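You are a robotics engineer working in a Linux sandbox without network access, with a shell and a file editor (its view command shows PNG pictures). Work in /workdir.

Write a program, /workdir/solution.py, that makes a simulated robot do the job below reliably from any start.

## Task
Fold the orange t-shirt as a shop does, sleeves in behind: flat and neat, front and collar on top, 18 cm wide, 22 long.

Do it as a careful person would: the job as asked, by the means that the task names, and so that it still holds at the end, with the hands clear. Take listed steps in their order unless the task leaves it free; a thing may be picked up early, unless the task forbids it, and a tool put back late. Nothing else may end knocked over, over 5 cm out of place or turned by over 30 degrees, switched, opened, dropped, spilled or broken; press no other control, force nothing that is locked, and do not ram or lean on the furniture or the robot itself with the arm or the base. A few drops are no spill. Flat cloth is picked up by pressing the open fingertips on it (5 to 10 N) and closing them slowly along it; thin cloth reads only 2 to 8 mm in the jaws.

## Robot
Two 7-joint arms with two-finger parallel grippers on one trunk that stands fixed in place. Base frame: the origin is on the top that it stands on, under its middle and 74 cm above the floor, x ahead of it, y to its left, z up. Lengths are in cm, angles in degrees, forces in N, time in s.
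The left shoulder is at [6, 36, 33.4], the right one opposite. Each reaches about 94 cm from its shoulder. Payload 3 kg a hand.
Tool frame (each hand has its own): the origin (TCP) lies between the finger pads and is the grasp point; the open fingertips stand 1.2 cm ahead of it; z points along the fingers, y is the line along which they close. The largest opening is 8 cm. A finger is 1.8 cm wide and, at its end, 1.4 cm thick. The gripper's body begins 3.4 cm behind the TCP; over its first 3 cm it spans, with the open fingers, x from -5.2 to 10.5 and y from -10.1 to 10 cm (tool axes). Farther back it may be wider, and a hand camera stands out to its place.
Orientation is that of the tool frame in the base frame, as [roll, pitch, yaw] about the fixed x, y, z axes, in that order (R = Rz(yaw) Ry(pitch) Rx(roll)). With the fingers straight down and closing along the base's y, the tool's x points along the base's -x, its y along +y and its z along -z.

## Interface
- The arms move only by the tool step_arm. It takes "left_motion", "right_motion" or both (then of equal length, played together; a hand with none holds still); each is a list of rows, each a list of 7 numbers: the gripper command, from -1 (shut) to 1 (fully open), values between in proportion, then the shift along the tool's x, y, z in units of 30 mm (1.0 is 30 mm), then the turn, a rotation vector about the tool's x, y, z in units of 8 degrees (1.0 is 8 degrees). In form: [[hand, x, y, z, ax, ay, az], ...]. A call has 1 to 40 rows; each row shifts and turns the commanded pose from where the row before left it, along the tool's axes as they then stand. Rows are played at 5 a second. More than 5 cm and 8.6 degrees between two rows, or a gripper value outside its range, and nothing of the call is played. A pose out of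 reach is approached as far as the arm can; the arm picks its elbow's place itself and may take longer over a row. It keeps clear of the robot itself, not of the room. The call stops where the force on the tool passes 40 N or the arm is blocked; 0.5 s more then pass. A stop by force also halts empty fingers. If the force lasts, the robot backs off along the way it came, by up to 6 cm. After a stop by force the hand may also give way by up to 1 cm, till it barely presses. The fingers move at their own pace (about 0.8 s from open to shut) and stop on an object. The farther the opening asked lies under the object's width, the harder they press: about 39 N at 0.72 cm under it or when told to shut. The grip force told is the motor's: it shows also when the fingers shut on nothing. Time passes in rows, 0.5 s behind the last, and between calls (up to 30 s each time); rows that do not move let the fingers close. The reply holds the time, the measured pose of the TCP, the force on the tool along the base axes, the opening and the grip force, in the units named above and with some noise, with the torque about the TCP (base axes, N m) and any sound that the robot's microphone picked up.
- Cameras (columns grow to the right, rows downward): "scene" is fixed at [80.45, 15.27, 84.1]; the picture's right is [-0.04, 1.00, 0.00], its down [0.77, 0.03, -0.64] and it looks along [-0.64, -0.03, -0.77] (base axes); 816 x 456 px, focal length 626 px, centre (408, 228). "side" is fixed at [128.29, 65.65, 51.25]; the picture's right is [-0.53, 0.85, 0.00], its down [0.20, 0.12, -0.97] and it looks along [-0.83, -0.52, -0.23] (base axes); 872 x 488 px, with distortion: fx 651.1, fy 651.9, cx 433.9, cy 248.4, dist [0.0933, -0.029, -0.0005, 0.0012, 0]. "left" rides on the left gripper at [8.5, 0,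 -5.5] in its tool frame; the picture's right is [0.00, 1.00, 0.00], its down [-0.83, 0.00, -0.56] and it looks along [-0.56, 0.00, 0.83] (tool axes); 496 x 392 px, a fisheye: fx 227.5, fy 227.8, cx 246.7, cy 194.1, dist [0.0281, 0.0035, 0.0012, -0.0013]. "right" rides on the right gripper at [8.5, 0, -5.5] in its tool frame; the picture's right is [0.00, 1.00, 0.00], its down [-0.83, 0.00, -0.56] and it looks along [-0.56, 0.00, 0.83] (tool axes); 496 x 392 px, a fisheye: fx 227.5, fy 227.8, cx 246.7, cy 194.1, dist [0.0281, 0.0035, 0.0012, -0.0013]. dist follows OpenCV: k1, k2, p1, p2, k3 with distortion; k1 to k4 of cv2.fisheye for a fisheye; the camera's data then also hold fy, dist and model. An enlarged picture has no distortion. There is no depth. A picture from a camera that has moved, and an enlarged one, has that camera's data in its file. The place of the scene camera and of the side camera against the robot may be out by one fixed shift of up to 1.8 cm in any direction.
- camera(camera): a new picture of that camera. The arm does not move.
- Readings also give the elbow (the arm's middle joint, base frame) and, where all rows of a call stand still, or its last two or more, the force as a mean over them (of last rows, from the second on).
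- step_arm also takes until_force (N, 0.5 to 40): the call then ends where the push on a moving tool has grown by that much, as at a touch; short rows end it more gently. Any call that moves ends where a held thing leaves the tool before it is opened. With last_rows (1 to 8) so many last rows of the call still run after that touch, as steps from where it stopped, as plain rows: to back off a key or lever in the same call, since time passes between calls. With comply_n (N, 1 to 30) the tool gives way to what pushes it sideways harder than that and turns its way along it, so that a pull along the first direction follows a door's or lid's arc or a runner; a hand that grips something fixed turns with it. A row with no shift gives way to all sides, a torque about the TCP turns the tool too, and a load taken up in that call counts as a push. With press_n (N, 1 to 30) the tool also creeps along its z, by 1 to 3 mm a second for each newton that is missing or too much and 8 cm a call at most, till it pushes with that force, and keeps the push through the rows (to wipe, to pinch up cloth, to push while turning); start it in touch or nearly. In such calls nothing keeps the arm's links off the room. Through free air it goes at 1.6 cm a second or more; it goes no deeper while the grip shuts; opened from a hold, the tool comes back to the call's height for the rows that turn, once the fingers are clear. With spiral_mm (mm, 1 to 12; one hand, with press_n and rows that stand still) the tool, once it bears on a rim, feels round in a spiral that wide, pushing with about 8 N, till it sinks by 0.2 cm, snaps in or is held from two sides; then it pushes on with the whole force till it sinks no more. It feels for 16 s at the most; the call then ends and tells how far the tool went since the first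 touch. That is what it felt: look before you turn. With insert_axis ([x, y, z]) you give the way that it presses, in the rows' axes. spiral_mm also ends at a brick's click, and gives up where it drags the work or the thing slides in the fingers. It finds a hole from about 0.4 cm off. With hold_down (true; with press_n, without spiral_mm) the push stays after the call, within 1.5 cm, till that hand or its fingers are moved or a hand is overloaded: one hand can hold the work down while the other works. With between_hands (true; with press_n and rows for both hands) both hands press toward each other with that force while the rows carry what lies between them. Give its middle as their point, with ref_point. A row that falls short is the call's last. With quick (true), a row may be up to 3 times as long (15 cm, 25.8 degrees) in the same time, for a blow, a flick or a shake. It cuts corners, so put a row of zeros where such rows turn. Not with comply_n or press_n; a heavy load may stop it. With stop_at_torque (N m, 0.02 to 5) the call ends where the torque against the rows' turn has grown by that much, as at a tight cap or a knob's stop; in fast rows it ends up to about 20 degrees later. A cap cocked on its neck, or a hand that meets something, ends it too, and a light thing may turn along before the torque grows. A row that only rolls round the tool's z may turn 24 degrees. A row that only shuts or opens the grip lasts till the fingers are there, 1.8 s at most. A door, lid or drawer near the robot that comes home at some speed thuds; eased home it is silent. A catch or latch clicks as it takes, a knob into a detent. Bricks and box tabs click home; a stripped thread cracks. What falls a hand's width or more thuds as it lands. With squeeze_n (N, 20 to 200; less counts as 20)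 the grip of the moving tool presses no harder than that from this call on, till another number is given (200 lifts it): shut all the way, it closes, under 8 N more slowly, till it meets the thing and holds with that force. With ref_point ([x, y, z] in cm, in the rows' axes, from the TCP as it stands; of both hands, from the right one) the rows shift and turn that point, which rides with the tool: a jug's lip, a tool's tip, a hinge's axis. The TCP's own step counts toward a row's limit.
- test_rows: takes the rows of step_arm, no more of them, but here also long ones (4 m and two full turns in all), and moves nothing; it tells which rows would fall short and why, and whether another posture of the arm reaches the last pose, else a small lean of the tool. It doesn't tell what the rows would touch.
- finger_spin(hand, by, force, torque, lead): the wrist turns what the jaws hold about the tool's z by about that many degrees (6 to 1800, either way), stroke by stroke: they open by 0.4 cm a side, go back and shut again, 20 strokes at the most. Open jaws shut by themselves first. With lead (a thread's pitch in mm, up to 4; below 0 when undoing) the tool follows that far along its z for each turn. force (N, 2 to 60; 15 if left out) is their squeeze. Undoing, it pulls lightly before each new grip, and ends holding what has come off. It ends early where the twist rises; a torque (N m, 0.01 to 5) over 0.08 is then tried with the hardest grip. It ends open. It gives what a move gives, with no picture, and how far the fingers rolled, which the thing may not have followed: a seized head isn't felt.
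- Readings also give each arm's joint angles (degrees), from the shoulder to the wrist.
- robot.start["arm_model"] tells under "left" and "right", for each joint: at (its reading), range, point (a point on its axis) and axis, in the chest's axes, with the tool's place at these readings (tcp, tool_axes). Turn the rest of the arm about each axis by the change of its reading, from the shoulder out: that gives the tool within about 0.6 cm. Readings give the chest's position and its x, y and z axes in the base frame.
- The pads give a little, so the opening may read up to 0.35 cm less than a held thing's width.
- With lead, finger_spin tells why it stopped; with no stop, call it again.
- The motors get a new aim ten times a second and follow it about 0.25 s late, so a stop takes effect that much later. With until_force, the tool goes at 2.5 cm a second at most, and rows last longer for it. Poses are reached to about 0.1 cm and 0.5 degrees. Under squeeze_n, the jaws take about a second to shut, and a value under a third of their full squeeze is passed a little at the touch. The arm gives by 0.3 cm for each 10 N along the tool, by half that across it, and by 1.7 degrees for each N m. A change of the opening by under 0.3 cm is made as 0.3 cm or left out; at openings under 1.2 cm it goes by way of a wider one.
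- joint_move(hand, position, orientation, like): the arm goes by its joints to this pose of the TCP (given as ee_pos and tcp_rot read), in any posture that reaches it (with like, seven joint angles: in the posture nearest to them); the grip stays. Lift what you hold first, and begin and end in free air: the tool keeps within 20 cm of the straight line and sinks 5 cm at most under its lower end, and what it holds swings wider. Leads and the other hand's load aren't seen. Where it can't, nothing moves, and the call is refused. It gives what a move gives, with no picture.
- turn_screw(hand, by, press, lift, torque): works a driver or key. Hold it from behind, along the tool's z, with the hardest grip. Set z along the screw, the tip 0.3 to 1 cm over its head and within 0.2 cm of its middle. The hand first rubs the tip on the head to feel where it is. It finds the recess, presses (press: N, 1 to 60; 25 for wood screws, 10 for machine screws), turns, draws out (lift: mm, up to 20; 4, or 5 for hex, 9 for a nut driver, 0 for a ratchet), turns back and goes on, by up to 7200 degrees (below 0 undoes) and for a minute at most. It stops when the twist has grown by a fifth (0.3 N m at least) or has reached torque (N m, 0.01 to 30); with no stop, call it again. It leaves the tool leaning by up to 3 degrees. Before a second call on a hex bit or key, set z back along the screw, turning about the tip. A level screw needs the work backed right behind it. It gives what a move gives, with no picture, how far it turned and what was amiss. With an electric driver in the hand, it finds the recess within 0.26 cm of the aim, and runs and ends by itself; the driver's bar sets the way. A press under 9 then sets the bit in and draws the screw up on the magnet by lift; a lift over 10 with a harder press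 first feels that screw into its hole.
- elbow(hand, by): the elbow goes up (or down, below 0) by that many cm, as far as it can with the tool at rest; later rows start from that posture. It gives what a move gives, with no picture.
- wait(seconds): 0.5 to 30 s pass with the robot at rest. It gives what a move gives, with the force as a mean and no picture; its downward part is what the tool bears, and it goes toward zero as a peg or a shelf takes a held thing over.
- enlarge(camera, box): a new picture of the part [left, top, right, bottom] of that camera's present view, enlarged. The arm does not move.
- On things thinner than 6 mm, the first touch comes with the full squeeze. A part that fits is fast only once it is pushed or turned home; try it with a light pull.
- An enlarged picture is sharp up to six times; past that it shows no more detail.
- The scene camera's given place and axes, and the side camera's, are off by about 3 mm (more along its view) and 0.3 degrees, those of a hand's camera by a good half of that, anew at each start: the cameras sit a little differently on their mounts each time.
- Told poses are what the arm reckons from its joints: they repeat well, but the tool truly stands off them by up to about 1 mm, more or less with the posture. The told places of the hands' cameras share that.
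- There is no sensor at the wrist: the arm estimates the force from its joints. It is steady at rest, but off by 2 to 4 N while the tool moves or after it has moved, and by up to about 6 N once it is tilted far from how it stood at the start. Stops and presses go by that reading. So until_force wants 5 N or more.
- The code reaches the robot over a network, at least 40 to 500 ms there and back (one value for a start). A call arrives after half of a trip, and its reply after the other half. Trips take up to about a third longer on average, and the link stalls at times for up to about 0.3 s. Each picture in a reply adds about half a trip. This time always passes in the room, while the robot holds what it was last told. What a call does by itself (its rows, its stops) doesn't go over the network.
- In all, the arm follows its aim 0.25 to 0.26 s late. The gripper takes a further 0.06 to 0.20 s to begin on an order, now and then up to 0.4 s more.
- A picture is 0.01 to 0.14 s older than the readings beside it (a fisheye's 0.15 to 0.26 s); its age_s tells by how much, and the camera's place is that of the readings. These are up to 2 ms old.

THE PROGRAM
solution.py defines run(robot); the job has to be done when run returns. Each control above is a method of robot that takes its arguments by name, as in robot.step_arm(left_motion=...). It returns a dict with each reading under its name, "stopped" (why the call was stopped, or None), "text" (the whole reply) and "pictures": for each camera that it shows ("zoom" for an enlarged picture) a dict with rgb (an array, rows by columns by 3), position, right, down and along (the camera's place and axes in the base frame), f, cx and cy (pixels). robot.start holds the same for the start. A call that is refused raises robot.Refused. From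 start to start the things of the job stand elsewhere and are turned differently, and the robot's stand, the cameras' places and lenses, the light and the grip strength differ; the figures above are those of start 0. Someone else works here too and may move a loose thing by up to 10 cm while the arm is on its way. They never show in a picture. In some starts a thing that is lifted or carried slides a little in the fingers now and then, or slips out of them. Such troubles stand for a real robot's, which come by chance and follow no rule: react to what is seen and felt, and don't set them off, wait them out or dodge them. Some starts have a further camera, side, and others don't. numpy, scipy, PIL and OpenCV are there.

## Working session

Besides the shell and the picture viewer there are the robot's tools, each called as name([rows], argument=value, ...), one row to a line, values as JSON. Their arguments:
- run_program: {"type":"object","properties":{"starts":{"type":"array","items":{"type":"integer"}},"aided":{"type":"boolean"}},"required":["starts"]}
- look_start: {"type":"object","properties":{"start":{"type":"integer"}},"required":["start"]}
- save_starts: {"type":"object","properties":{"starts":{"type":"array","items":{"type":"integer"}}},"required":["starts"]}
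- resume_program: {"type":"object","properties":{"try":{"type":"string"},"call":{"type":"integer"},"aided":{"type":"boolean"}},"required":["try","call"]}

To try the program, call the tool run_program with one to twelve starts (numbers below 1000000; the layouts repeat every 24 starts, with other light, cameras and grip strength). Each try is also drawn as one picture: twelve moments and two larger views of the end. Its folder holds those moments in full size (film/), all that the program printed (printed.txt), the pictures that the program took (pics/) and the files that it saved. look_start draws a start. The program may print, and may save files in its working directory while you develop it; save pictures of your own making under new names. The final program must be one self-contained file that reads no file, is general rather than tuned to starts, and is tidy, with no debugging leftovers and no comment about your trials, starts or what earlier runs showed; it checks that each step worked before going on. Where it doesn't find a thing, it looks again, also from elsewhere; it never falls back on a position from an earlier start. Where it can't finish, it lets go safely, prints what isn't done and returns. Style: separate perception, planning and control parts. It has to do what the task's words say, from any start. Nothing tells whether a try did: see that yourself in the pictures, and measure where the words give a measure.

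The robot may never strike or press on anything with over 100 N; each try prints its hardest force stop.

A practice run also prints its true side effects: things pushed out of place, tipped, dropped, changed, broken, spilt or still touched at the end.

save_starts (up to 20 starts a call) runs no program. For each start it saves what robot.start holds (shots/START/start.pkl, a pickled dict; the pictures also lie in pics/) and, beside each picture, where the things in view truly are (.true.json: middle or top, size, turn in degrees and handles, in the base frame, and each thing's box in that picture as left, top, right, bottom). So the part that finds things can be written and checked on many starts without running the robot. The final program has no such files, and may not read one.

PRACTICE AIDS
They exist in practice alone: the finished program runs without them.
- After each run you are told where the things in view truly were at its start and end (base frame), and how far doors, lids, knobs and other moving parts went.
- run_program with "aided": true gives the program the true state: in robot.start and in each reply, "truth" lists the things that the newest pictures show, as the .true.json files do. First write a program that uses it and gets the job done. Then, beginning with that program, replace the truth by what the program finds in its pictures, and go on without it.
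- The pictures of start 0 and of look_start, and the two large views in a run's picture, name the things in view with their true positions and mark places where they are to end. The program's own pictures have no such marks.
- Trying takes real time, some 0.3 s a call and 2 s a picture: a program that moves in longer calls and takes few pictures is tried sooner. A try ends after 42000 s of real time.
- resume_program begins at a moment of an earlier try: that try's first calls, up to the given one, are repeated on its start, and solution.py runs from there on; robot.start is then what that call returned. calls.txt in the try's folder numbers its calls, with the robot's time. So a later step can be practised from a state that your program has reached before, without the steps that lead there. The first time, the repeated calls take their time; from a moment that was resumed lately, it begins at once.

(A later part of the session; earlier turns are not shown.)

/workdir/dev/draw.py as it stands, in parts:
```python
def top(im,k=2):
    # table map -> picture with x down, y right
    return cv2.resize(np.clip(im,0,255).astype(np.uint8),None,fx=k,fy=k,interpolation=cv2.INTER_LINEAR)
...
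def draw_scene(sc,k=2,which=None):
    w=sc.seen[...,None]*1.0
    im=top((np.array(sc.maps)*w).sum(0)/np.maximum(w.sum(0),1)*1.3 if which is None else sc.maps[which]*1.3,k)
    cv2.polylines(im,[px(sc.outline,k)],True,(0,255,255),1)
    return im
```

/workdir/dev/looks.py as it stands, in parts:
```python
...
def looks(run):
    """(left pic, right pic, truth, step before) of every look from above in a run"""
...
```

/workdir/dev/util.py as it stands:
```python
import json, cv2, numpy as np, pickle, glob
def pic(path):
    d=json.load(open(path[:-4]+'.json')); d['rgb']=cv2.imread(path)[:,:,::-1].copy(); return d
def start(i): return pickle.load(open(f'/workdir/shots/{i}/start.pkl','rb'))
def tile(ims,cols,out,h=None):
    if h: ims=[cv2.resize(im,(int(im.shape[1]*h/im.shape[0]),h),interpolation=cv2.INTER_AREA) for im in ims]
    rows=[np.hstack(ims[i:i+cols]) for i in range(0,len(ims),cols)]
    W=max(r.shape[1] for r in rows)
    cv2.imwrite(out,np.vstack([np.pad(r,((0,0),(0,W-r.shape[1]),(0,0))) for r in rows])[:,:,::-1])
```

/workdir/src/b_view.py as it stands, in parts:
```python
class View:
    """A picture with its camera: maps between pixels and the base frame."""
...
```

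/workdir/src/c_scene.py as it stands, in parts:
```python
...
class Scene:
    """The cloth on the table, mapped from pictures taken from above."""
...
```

View /workdir/start0/pics/000_scene.png

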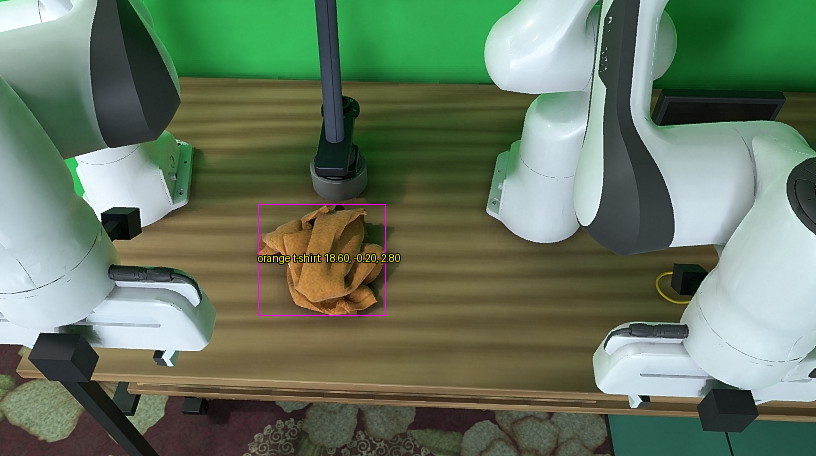

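```bash
cd /workdir; ls runs; cat dev/looks.py dev/brief.py dev/load.py dev/draw.py tmp/h1.py; cat shots/0/pics/*scene.true.json 2>/dev/null | head -60; ls shots/0 shots/0/pics
```

```text
003_start0
004_start10
004_start12
004_start13
004_start4
005_start11
005_start13
005_start17
005_start19
005_start22
005_start4
006_start0
006_start22
007_start0
007_start1
007_start10
007_start11
007_start12
007_start13
007_start17
007_start2
007_start3
007_start4
007_start5
007_start6
exec(open('/workdir/dev/load.py').read()); exec(open('/workdir/dev/draw.py').read())
import re
def looks(run):
    """(left pic, right pic, truth, step before) of every look from above in a run"""
    L=sorted(glob.glob(f'{run}/pics/*_left.png'))[1:]; R=sorted(glob.glob(f'{run}/pics/*_right.png'))[1:]
    T=[]; step=''
    for l in open(f'{run}/log.txt'):
        if l.startswith('STEP'): step=l.split()[1]
        if l.startswith('TROUBLE'): step+='!'
        if l.startswith('TRUTH'): T.append((json.loads(l.split(' ',2)[2]),step,int(l.split()[1])))
    out=[]
    for a,b,(t,st,n) in zip(L,R,T):
        if abs(json.load(open(a[:-4]+'.json'))['position'][2]-41.7)<1: out.append((a,b,t,st,n))
    return out
def mark(im,t,k=2):
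    if t:
        for p,n in zip(t['own_corners']+[t['neck']],'12ABN'): cv2.circle(im,px(p,k),3,(255,255,255),-1); cv2.putText(im,n,px(p,k)+[4,-4],0,.6,(0,0,255),2)
if __name__=='__main__':
    ims=[]; cols=int(sys.argv[1]); first=int(sys.argv[2])
    for run in sys.argv[3:]:
        row=[]
        for a,b,t,st,n in looks('/workdir/runs/'+run)[first:first+cols]:
            try: sc=Scene([View(pic(a)),View(pic(b))]); im=draw_scene(sc)
            except Trouble: im=np.zeros((592,768,3),np.uint8)
            mark(im,t); im=im[90:520,110:660].copy(); cv2.putText(im,f'{run} #{n} {st}',(4,22),0,.75,(255,255,0),2); row.append(im)
        ims+=row+[np.zeros((430,550,3),np.uint8)]*(cols-len(row))
    tile(ims,cols,'/workdir/tmp/s.jpg',min(430,int(1650/cols*430/550)))
import sys,re
# one line per call: number, rows, options, sim time, real time, widths, z, Fz
for run in sys.argv[1].split(','):
    lo,hi=(int(sys.argv[2]),int(sys.argv[3])) if len(sys.argv)>2 else (0,999)
    n=0; last=0; out=''
    for l in open(f'/workdir/runs/{run}/log.txt'):
        m=re.match(r"  #(\d+) (\w+) (\{.*\}) t=(\S+) real=(\d+) T=(\d+) stop=(.*)",l)
        if m:
            n=int(m[1]); o=eval(m[3])
            if m[4]=='None': continue
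            rows=o.pop('left_motion',0); rows=o.pop('right_motion',rows); t=float(m[4])
            if lo<=n<=hi: out+=f"\n#{n} {'' if m[2]=='step_arm' else m[2]} r{rows} {o or ''} dt={t-last:.1f} real={m[5]} {'' if m[7]=='None' else m[7][8:90]}"
            last=t
        elif not lo<=n<=hi: continue
        elif (m:=re.match(r"      (\w) p=(\[.*?\]) F=(\[.*?\]) w=(\S+)",l)):
            p=eval(m[2]); out+=f" | {m[1]} {p[0]:.0f},{p[1]:.0f},{p[2]:.2f} Fz={eval(m[3])[2]} w={m[4]}"
        elif re.match('STEP|TROU|WIDTH|GUARD|NOTE|Trace',l): out+='\n'+l.strip()[:150]
    print('==',run,out)
import sys, glob, time, os
os.environ.setdefault('OMP_NUM_THREADS','1'); os.environ.setdefault('OPENBLAS_NUM_THREADS','1')
sys.path.insert(0,'/workdir/dev')
from util import *
for _f in sorted(glob.glob('/workdir/src/*.py')): exec(compile(open(_f).read(),_f,'exec'))
np.set_printoptions(precision=1,suppress=True,linewidth=170)
def top(im,k=2):
    # table map -> picture with x down, y right
    return cv2.resize(np.clip(im,0,255).astype(np.uint8),None,fx=k,fy=k,interpolation=cv2.INTER_LINEAR)
def px(p,k=2):
    return np.round(((np.asarray(p)[...,:2]-CORNER)/CELL*k+(k-1)/2)[...,::-1]).astype(np.int32)
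def draw_scene(sc,k=2,which=None):
    w=sc.seen[...,None]*1.0
    im=top((np.array(sc.maps)*w).sum(0)/np.maximum(w.sum(0),1)*1.3 if which is None else sc.maps[which]*1.3,k)
    cv2.polylines(im,[px(sc.outline,k)],True,(0,255,255),1)
    return im
__name__='x'
exec(open('/workdir/dev/looks.py').read())
def heapframe(t):
    P=np.array(t['own_corners']+[t['neck']])[:,:2]; Q=np.array([[20.6,6.0],[11.8,3.4],[9.0,0.4],[27.0,3.9],[16.3,-10.1]])
    a,b=Q-Q.mean(0),P-P.mean(0); ang=np.arctan2((a[:,0]*b[:,1]-a[:,1]*b[:,0]).sum(),(a*b).sum()); R=turn([0,0,ang])[:2,:2]
    return (lambda q:(q-Q.mean(0))@R.T+P.mean(0)),(lambda p:(p-P.mean(0))@R+Q.mean(0))
if len(sys.argv)>1:
  for run in sorted(glob.glob('runs/007_*')):
    t=looks(run)[0][2]; f,g=heapframe(t); txt=open(run+'/log.txt').read()
    pre=txt.split('STEP')[0]; p=np.array(eval(re.findall(r'reach \[array\((\[.*?\])\)',pre)[-1])); w=re.findall(r'w=(0\.\d+)',txt)[0]
    print(run,g(p),w)
  print(glob.glob('runs/00[3-6]*/pics/*zoom.png'))
{"time_s": 0.0, "things": [{"name": "orange t-shirt", "centre": [18.6, -0.2, 2.8], "corners": [[13.5, -11.8, 0.7], [28.6, -0.9, 3.8], [26.7, 8.7, 1.3], [7.6, 1.6, 1.1]], "top_z": 7.3, "own_corners": [[20.6, 6.0, 0.2], [11.8, 3.4, 0.2], [9.0, 0.4, 0.1], [27.0, 3.9, 0.1]], "lies_open": 0.21, "neck": [16.3, -10.1, 0.2], "box": [258, 204, 385, 315]}]}shots/0:
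pics
start.pkl

shots/0/pics:
000_left.json
000_left.png
000_left.true.json
000_right.json
000_right.png
000_right.true.json
000_scene.json
000_scene.png
000_scene.true.json
000_side.json
000_side.png
000_side.true.json
```

```bash
cd /workdir; python3 dev/looks.py 4 0 007_start10 007_start11 007_start5; cp tmp/s.jpg tmp/s1.jpg; python3 dev/looks.py 4 0 007_start4 007_start17 007_start6; cp tmp/s.jpg tmp/s2.jpg
```

```text
(no output)
```

View /workdir/tmp/s1.jpg

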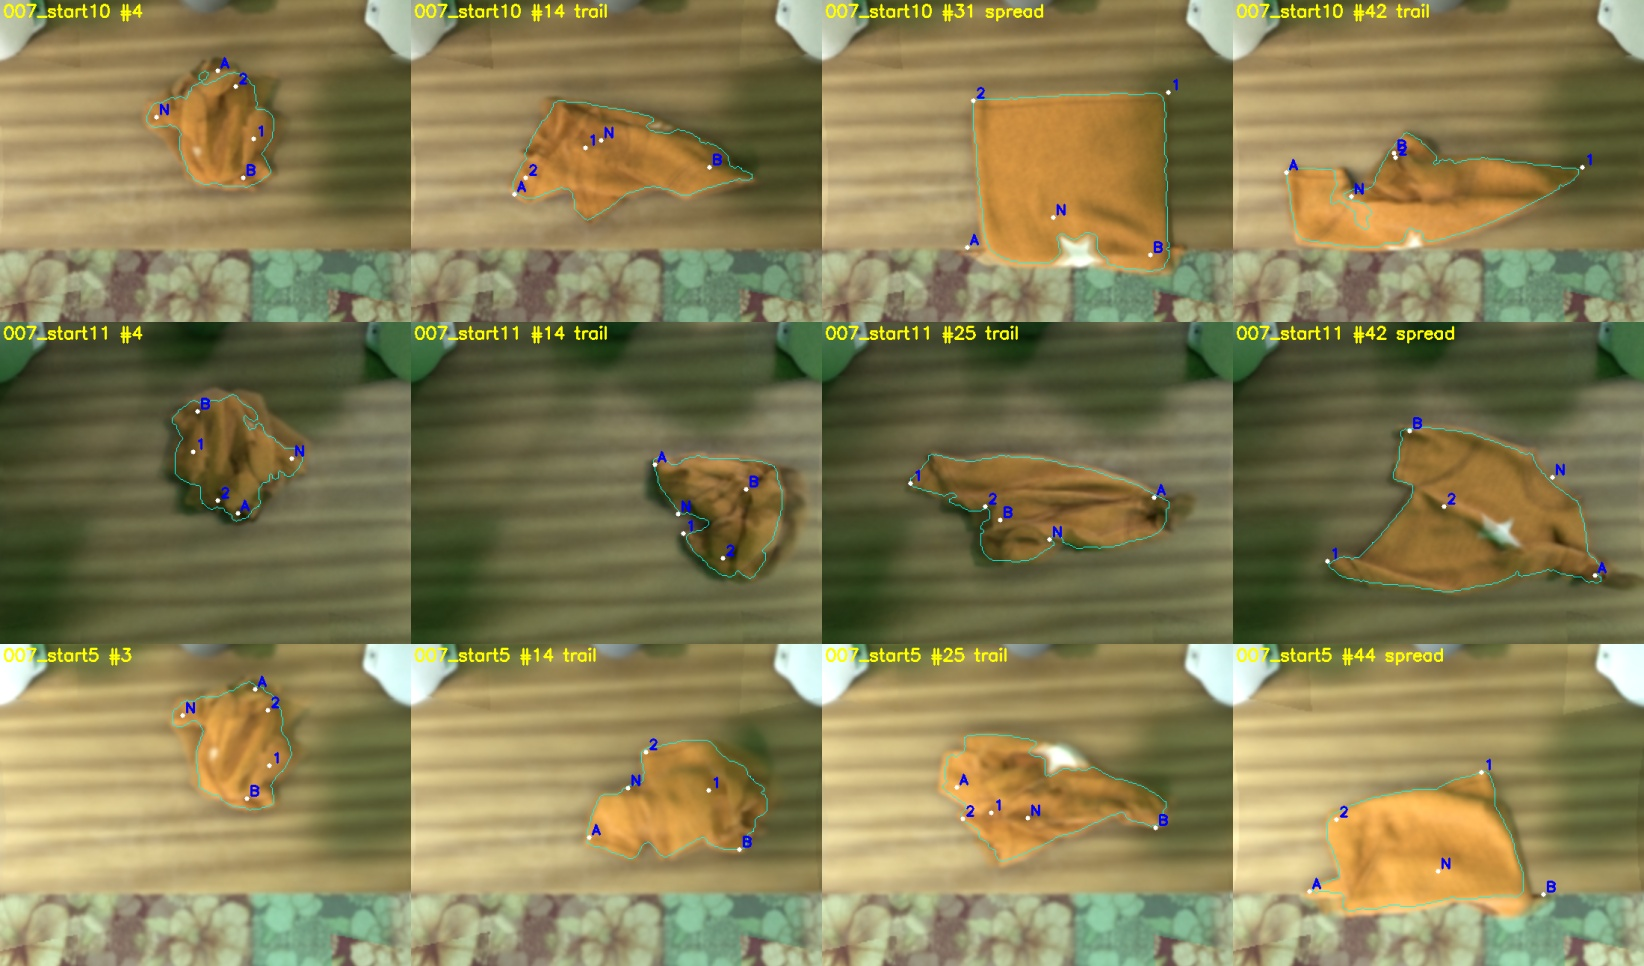

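View /workdir/tmp/s2.jpg

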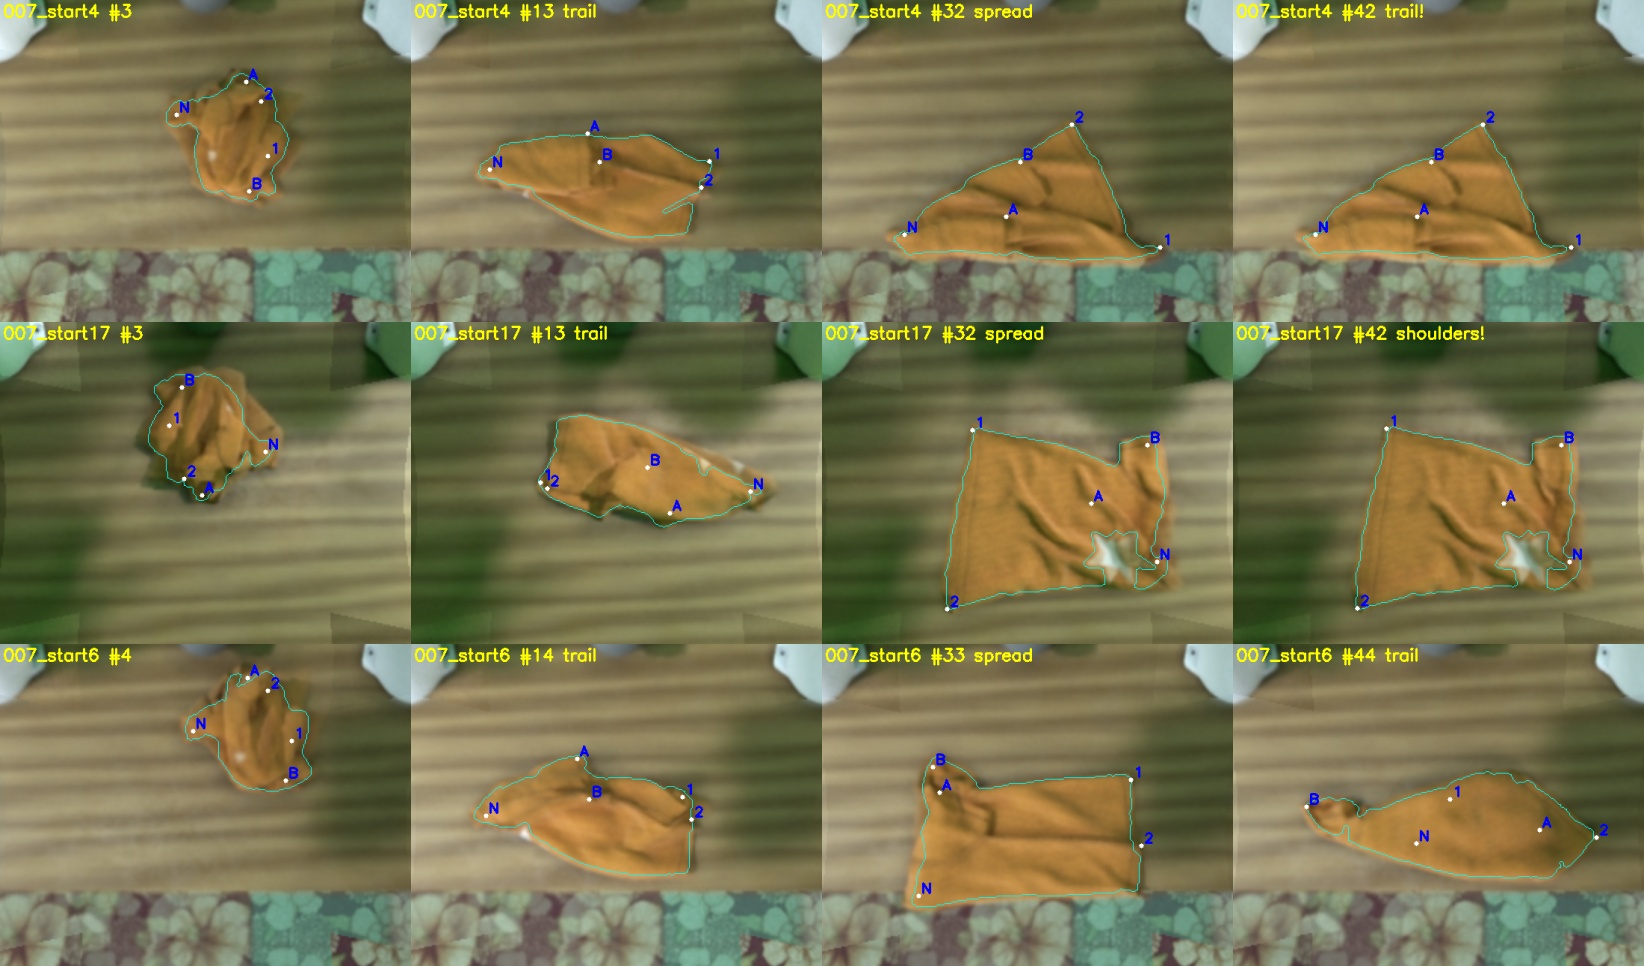

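```bash
cd /workdir; cat dev/ctl0.py dev/e3.py dev/e4.py | cut -c1-220; grep -h STEP runs/007_*/log.txt | cut -d' ' -f2 | sort | uniq -c; which gcc cc; nproc; python3 -c "import mujoco" 
```

```text
import pickle, time
T0=time.time(); LIMIT=1200
def log(*a,**k):
    with open('log.txt','a') as f: print(*a,file=f)
def shirt(st):
    return ([t for t in st.get('truth',[]) if 'shirt' in t['name']]+[None])[0]
class Arms:
    def __init__(self, robot):
        self.robot = robot
        self.state = robot.start
        self.pos = {}; self.rot = {}
        self.grip = {s: (1.0 if robot.start[s+'_grip_width']>2 else -1.0) for s in SIDES}
        self.sync(); self.n=0; self.strict=True
    def measured(self, s):
        return np.array(self.state[s+'_ee_pos'],float), Rot.from_euler('xyz', self.state[s+'_tcp_rot'], degrees=True).as_matrix()
    def sync(self):
        for s in SIDES: self.pos[s], self.rot[s] = self.measured(s)
    def play(self, paths, **kw):
        n=len(next(iter(paths.values())))
        for k in range(0,n,40):
            rows={}
            for s,path in paths.items():
                p,R=self.pos[s],self.rot[s]; rr=[]
                for q,Q,g in path[k:k+40]:
                    rr.append([float(g),*(R.T@(q-p)/3),*(Rot.from_matrix(R.T@Q).as_rotvec(degrees=True)/8)])
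                    p,R=q,Q; self.grip[s]=g
                rows[s+'_motion']=np.array(rr).tolist()
                self.pos[s],self.rot[s]=p,R
            t=time.time()
            if t-T0>LIMIT: raise SystemError('time guard')
            self.state=self.robot.step_arm(**rows,**kw)
            st=self.state
            for s in paths:
                p,R=self.measured(s)
                log(f"t={st['clock']} real={time.time()-t:.1f} rows={len(rr)} {s} want={self.pos[s].round(2)} got={p} rot_err={np.degrees(Rot.from_matrix(R.T@self.rot[s]).magnitude()):.1f} F={st[s+'_wrist_force']} w={st[
            if st['stopped']:
                self.sync(); break
            if any(np.linalg.norm(self.measured(s)[0]-self.pos[s])>1.5 for s in paths) and 'press_n' not in kw:
                log('SHORT'); self.sync()
                if self.strict: raise SystemError('fell short')
        return self.state
    def line(self, goals, step=4.5, hold=0, **kw):
        G={}; n=1
        for s,g in goals.items():
            q=np.array(g[0],float) if g[0] is not None else self.pos[s]
            Q=g[1] if len(g)>1 and g[1] is not None else self.rot[s]
            gr=g[2] if len(g)>2 else self.grip[s]
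            rv=Rot.from_matrix(Q@self.rot[s].T).as_rotvec()
            n=max(n,int(np.ceil(max(np.linalg.norm(q-self.pos[s])/step,np.degrees(np.linalg.norm(rv))/8))))
            G[s]=(q,rv,gr)
        ts=[(i+1)/n for i in range(n)]+[1]*hold
        return self.play({s:[(self.pos[s]+(q-self.pos[s])*t,turn(rv*t)@self.rot[s],gr) for t in ts] for s,(q,rv,gr) in G.items()},**kw)
    def snap(self, cam, box=None):
        t=time.time()
        r=self.robot.enlarge(camera=cam,box=box) if box else self.robot.camera(camera=cam)
        pic=r['pictures']['zoom' if box else cam]
        log('pic',self.n,cam,box,pic['rgb'].shape,pic['f'],r.get('clock'),f'real={time.time()-t:.1f}',flush=True); self.n+=1
        return View(pic)
def run(robot):
    a=Arms(robot)
    tr=shirt(robot.start)
    c=np.array(tr['centre'][:2]); n=np.array(tr['neck'][:2])-c
    ang=np.arctan2(n[1],n[0])-np.arctan2(-9.9,-2.3); R2=turn([0,0,ang])[:2,:2]
    tips=[(c+R2@(np.array(t)-[18.6,-.2]),R2@o) for t,o in (([27.6,4.6],[.85,.5]),([9.0,.4],[-1,0]))]
    tips.sort(key=lambda t:-t[0][0])
    for s,(g,out) in zip(SIDES,tips):
        sg=SIGN[s]
        h=np.degrees(np.arctan2(out[1],out[0])); h=(h+30*sg+90)%180-90-30*sg
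        h=np.clip(-sg*h,20,80)*-sg
        a.line({s:([*g,9],down_tool(h,-15),0.2)})
        a.line({s:([*g,1.45],None)},step=2.6)
        a.line({s:([*g,1.5],None,-1)},step=0.01)
        if s=='left': a.line({s:([g[0]+5,g[1]+9,12],down_tool(-20,-15))})
    x0=20 if abs(ang)>1.5 else 14
    a.line({'left':([36,17,50],down_tool(0,-30)),'right':([36,-17,50],down_tool(0,-30))})
    log(shirt(a.state))
    a.line({'left':([36,24,50],None),'right':([36,-24,50],None)},step=0.5,until_force=6)
    log(shirt(a.state)); a.snap('side'); a.snap('scene')
    w=(a.pos['left'][1]-a.pos['right'][1])/2-1
    a.line({'left':([x0,w,38],down_tool(0,-45)),'right':([x0,-w,38],down_tool(0,-45))})
    a.line({'left':([x0+8,w,20],None),'right':([x0+8,-w,20],None)})
    a.line({'left':([x0+27,w,2.5],None),'right':([x0+27,-w,2.5],None)})
    a.line({'left':([x0+27.1,w,2.5],None,0),'right':([x0+27.1,-w,2.5],None,0)},step=0.04)
    a.line({'left':([x0+27,16,38],down_tool(0,-34),1),'right':([x0+27,-16,38],down_tool(0,-34),1)})
    a.snap('left'); a.snap('right'); a.snap('left',[50,0,350,300]); a.snap('right',[146,0,446,300]); a.snap('scene')
def run(robot):
    a=Arms(robot); a.strict=False
    def both(p,h,pt=0,**k): return a.line({s:([p[0],p[1]*SIGN[s],p[2]],down_tool(h*SIGN[s],pt)) for s in SIDES},**k)
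    both([42,22,33],-30)
    for s in SIDES:
        try:
            r=robot.joint_move(hand=s,position=[36,18*SIGN[s],32],orientation=Rot.from_matrix(down_tool(-90*SIGN[s])).as_euler('xyz',degrees=True).tolist(),like=[-83,60,127,152,-45,78,-13])
            a.state=r; log(r['text'])
        except robot.Refused as e: log('refused',e)
    a.sync()
    for k in range(2):
        both([41,13,12],0); both([9,15,12],-90); both([14,20,40],-90); both([52,13,42],-90); both([26,12,38],-90,-20)
        if k==0:
            for s in SIDES: a.snap(s); a.snap(s,[98,46,398,346])
    for y in (8,7,6,5.5,5): both([30,y,14],-90)
    for x in (16,13,11,9): both([x,7,14],-90)
    both([30,16,14],-90); both([30,16,14],0)
    for y in (12,11,10.5,10): both([30,y,14],0)
    both([30,16,14],-45); both([22,22,13],-45); both([32,16,30],-90)
    a.line({'left':([32,0,62],None),'right':([32,-25,20],None)},step=13,quick=True)
    a.line({'left':([32,25,14],None),'right':([32,-10,20],None)},step=10,quick=True)
      2 hem
      3 shoulders
     33 spread
     31 trail
2which: no gcc in (/usr/local/sbin:/usr/local/bin:/usr/sbin:/usr/bin:/sbin:/bin)
which: no cc in (/usr/local/sbin:/usr/local/bin:/usr/sbin:/usr/bin:/sbin:/bin)
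```

```bash
cd /workdir; python3 dev/brief.py 007_start17 14 60 | cut -c1-170; python3 dev/brief.py 007_start10 14 45 | cut -c1-170
```

```text
== 007_start17 
STEP spread
#15  r7  dt=5.2 real=8  | l 32,20,9.40 Fz=0.8 w=5.02 | r 29,-10,9.63 Fz=0.3 w=5.02
#16  r4  dt=1.4 real=20  | l 32,21,2.89 Fz=0.7 w=5.02 | r 30,-10,2.97 Fz=1.2 w=5.02
#17  r5 {'press_n': 7.0} dt=1.5 real=31  | l 32,22,2.21 Fz=1.3 w=5.02 | r 30,-11,2.43 Fz=-0.1 w=5.02
#18  r1 {'press_n': 7.0} dt=5.6 real=221  | l 32,22,2.04 Fz=7.3 w=0.57 | r 30,-11,1.78 Fz=6.7 w=0.34
#19  r12  dt=3.0 real=192  | l 33,16,45.09 Fz=-1.2 w=0.57 | r 33,-16,45.03 Fz=1.4 w=0.3
#20  r21 {'until_force': 6} dt=3.0 real=96 in row 12 (left hand): the force on the tool changed by as much as was asked; the  | l 33,21,45.03 Fz=-1.0 w=0.53 | r 33,-21,44
WIDTH 42.29745193566614
#24  r5  dt=2.0 real=43  | l 15,21,35.17 Fz=0.4 w=0.53 | r 15,-21,35.12 Fz=0.6 w=0.3
#25  r15  dt=3.6 real=109  | l 44,21,2.96 Fz=-0.5 w=0.53 | r 44,-21,3.06 Fz=-0.8 w=0.3
#26  r1  dt=5.6 real=130  | l 44,21,2.95 Fz=-0.3 w=3.04 | r 44,-21,3.02 Fz=-1.9 w=3.0
#27  r3  dt=1.2 real=18  | l 49,21,9.65 Fz=-1.2 w=3.04 | r 49,-21,9.68 Fz=-0.6 w=3.0
#28  r8  dt=2.9 real=5  | l 33,15,36.11 Fz=-1.6 w=7.98 | r 33,-15,36.20 Fz=1.0 w=7.98
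#29 joint_move r0 {'hand': 'left'} dt=2.1 real=3  | l 33,15,36.18 Fz=-0.9 w=7.98
#30 joint_move r0 {'hand': 'right'} dt=1.8 real=4  | r 33,-15,36.20 Fz=0.5 w=7.98
STEP shoulders [ 36.1 -11.3] [0.2 1. ] False
#34  r16  dt=7.7 real=11  | l 33,21,9.49 Fz=0.2 w=3.95 | r 52,8,9.64 Fz=1.7 w=3.99
#35  r4  dt=1.5 real=11  | l 31,21,2.91 Fz=0.9 w=3.95 | r 52,8,3.05 Fz=0.0 w=3.99
#36  r5 {'press_n': 7.0} dt=1.6 real=30  | l 31,21,2.11 Fz=1.0 w=3.95 | r 52,8,2.00 Fz=2.0 w=3.99
#37  r1 {'press_n': 7.0} dt=1.8 real=38  | l 31,21,1.86 Fz=6.9 w=0.34 | r 52,8,1.55 Fz=1.0 w=0.0
TROUBLE there is no cloth between the fingers
#38  r1  dt=2.2 real=54  | l 31,21,1.90 Fz=0.9 w=4.98 | r 52,8,1.55 Fz=0.9 w=4.98
#39  r3  dt=1.2 real=17  | l 32,21,8.61 Fz=-0.8 w=4.98 | r 52,8,8.49 Fz=0.6 w=4.98
#40  r16  dt=3.9 real=8  | l 33,15,36.20 Fz=-1.3 w=7.98 | r 33,-15,36.17 Fz=1.2 w=7.98
STEP shoulders [ 36.  -11.1] [0.2 1. ] False
#44  r16  dt=8.3 real=13  | l 32,20,9.50 Fz=-0.2 w=3.95 | r 52,8,9.71 Fz=1.8 w=3.99
#45  r4  dt=1.4 real=7  | l 31,20,2.91 Fz=-0.4 w=3.95 | r 52,8,2.99 Fz=0.9 w=3.99
#46  r5 {'press_n': 7.0} dt=1.6 real=21  | l 31,20,1.77 Fz=0.8 w=3.95 | r 52,8,2.27 Fz=1.4 w=3.99
#47  r1 {'press_n': 7.0} dt=2.2 real=46  | l 31,20,1.65 Fz=7.3 w=0.42 | r 52,8,1.47 Fz=1.5 w=0.0
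TROUBLE there is no cloth between the fingers
#48  r1  dt=2.4 real=61  | l 31,20,1.74 Fz=0.2 w=4.98 | r 52,8,1.47 Fz=1.3 w=5.02
#49  r3  dt=1.2 real=15  | l 32,20,8.40 Fz=-2.2 w=4.98 | r 52,8,8.44 Fz=-2.0 w=5.02
#50  r16  dt=4.1 real=8  | l 33,15,36.20 Fz=-0.6 w=7.98 | r 33,-15,36.19 Fz=1.8 w=8.02
STEP shoulders [ 35.1 -10.8] [0.2 1. ] False
#54  r16  dt=8.6 real=17  | l 32,20,9.49 Fz=0.3 w=3.99 | r 52,8,9.47 Fz=-1.3 w=3.99
#55  r4  dt=1.4 real=8  | l 31,20,2.85 Fz=0.4 w=3.99 | r 52,8,3.12 Fz=3.0 w=3.99
#56  r5 {'press_n': 7.0} dt=1.6 real=26  | l 31,20,1.82 Fz=-0.3 w=3.99 | r 52,8,2.53 Fz=1.8 w=3.99
#57  r1 {'press_n': 7.0} dt=2.0 real=72  | l 31,20,1.62 Fz=9.2 w=0.46 | r 52,8,1.90 Fz=2.4 w=0.0
TROUBLE there is no cloth between the fingers
== 007_start10 
STEP spread
#16  r7  dt=7.2 real=10  | l 33,19,9.52 Fz=-1.3 w=4.99 | r 35,-16,9.55 Fz=0.5 w=4.96
#17  r4  dt=1.6 real=11  | l 32,20,2.91 Fz=-0.6 w=4.99 | r 34,-15,2.96 Fz=1.2 w=4.96
#18  r5 {'press_n': 7.0} dt=1.8 real=38  | l 32,20,1.61 Fz=-0.7 w=4.99 | r 34,-15,2.45 Fz=1.2 w=4.96
#19  r1 {'press_n': 7.0} dt=5.7 real=206  | l 32,20,1.41 Fz=7.7 w=0.38 | r 34,-15,1.63 Fz=6.9 w=0.26
#20  r12  dt=3.2 real=196  | l 33,18,44.93 Fz=-3.2 w=0.36 | r 33,-18,44.98 Fz=0.5 w=0.26
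#21  r18 {'until_force': 6} dt=3.6 real=105 in row 14 (left hand): the force on the tool changed by as much as was asked; the  | l 33,23,44.87 Fz=-1.6 w=0.38 | r 33,-24,4
WIDTH 46.57663867054879
#25  r5  dt=3.2 real=49  | l 15,23,35.01 Fz=-2.7 w=0.36 | r 14,-23,35.07 Fz=0.2 w=0.26
#26  r15  dt=3.7 real=123  | l 44,23,3.15 Fz=-2.4 w=0.36 | r 44,-23,2.86 Fz=-1.1 w=0.26
#27  r1  dt=1.6 real=42  | l 44,23,3.05 Fz=-0.7 w=2.95 | r 44,-23,2.81 Fz=-0.9 w=2.95
#28  r3  dt=1.3 real=33  | l 49,23,9.77 Fz=-2.0 w=2.95 | r 49,-23,9.48 Fz=-1.2 w=2.95
#29  r8  dt=3.1 real=27  | l 33,15,36.18 Fz=-1.0 w=8.0 | r 33,-15,36.19 Fz=0.6 w=8.0
STEP hem
STEP spread
STEP trail
#33  r12  dt=11.9 real=19  | l 40,33,41.27 Fz=-0.5 w=8.0 | r 21,21,9.51 Fz=0.8 w=4.99
#34  r4  dt=2.3 real=5  | l 40,33,41.18 Fz=-1.8 w=8.0 | r 21,21,3.00 Fz=0.6 w=4.99
#35  r5 {'press_n': 7.0} dt=1.8 real=19  | r 21,21,1.72 Fz=1.7 w=4.99
#36  r1 {'press_n': 7.0} dt=5.8 real=121  | r 21,21,1.49 Fz=7.0 w=0.4
#37  r34  dt=7.5 real=136  | l 40,33,41.17 Fz=-3.1 w=8.0 | r 32,21,3.55 Fz=0.7 w=0.4
#38  r1  dt=1.4 real=28  | r 32,21,3.47 Fz=0.3 w=4.94
#39  r3  dt=1.3 real=3  | r 32,21,10.50 Fz=-0.9 w=4.94
#40  r11  dt=3.0 real=5  | l 33,15,36.26 Fz=-1.6 w=8.0 | r 33,-15,35.96 Fz=0.4 w=8.0
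STEP spread
#44  r8  dt=7.2 real=13  | l 33,20,9.45 Fz=-2.2 w=4.99 | r 34,-22,9.52 Fz=-0.7 w=4.99
#45  r4  dt=1.6 real=8  | l 32,21,2.98 Fz=-1.1 w=4.99 | r 33,-23,3.01 Fz=1.4 w=4.99
```

```bash
cd /tmp; python3 -c "import mujoco; print(mujoco.__version__)"; echo rc=$?; free -g | head -2
```

```text
3.10.0
rc=0
               total        used        free      shared  buff/cache   available
Mem:               3           0           3           0           0           3
```

```bash
cd /workdir; cat dev/util.py; cat > tmp/v1.py <<'E'
__name__='x'
exec(open('/workdir/dev/looks.py').read())
ims=[]
for run,k in (('007_start10',3),('007_start11',2),('007_start11',0),('007_start5',1),('007_start17',2),('007_start2',1)):
    a,b,t,st,n=looks('runs/'+run)[k]
    sc=Scene([View(pic(a)),View(pic(b))])
    for w in (0,1):
        ims.append(draw_scene(sc,which=w)[60:520,80:690])
        ims.append(top(cv2.applyColorMap(np.clip(sc.votes[w]*170+42,0,255).astype(np.uint8),cv2.COLORMAP_TURBO)[...,::-1]*sc.seen[w][...,None])[60:520,80:690])
tile(ims,4,'tmp/s.jpg',260)
E
python3 tmp/v1.py
```

```text
import json, cv2, numpy as np, pickle, glob
def pic(path):
    d=json.load(open(path[:-4]+'.json')); d['rgb']=cv2.imread(path)[:,:,::-1].copy(); return d
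def start(i): return pickle.load(open(f'/workdir/shots/{i}/start.pkl','rb'))
def tile(ims,cols,out,h=None):
    if h: ims=[cv2.resize(im,(int(im.shape[1]*h/im.shape[0]),h),interpolation=cv2.INTER_AREA) for im in ims]
    rows=[np.hstack(ims[i:i+cols]) for i in range(0,len(ims),cols)]
    W=max(r.shape[1] for r in rows)
    cv2.imwrite(out,np.vstack([np.pad(r,((0,0),(0,W-r.shape[1]),(0,0))) for r in rows])[:,:,::-1])
```

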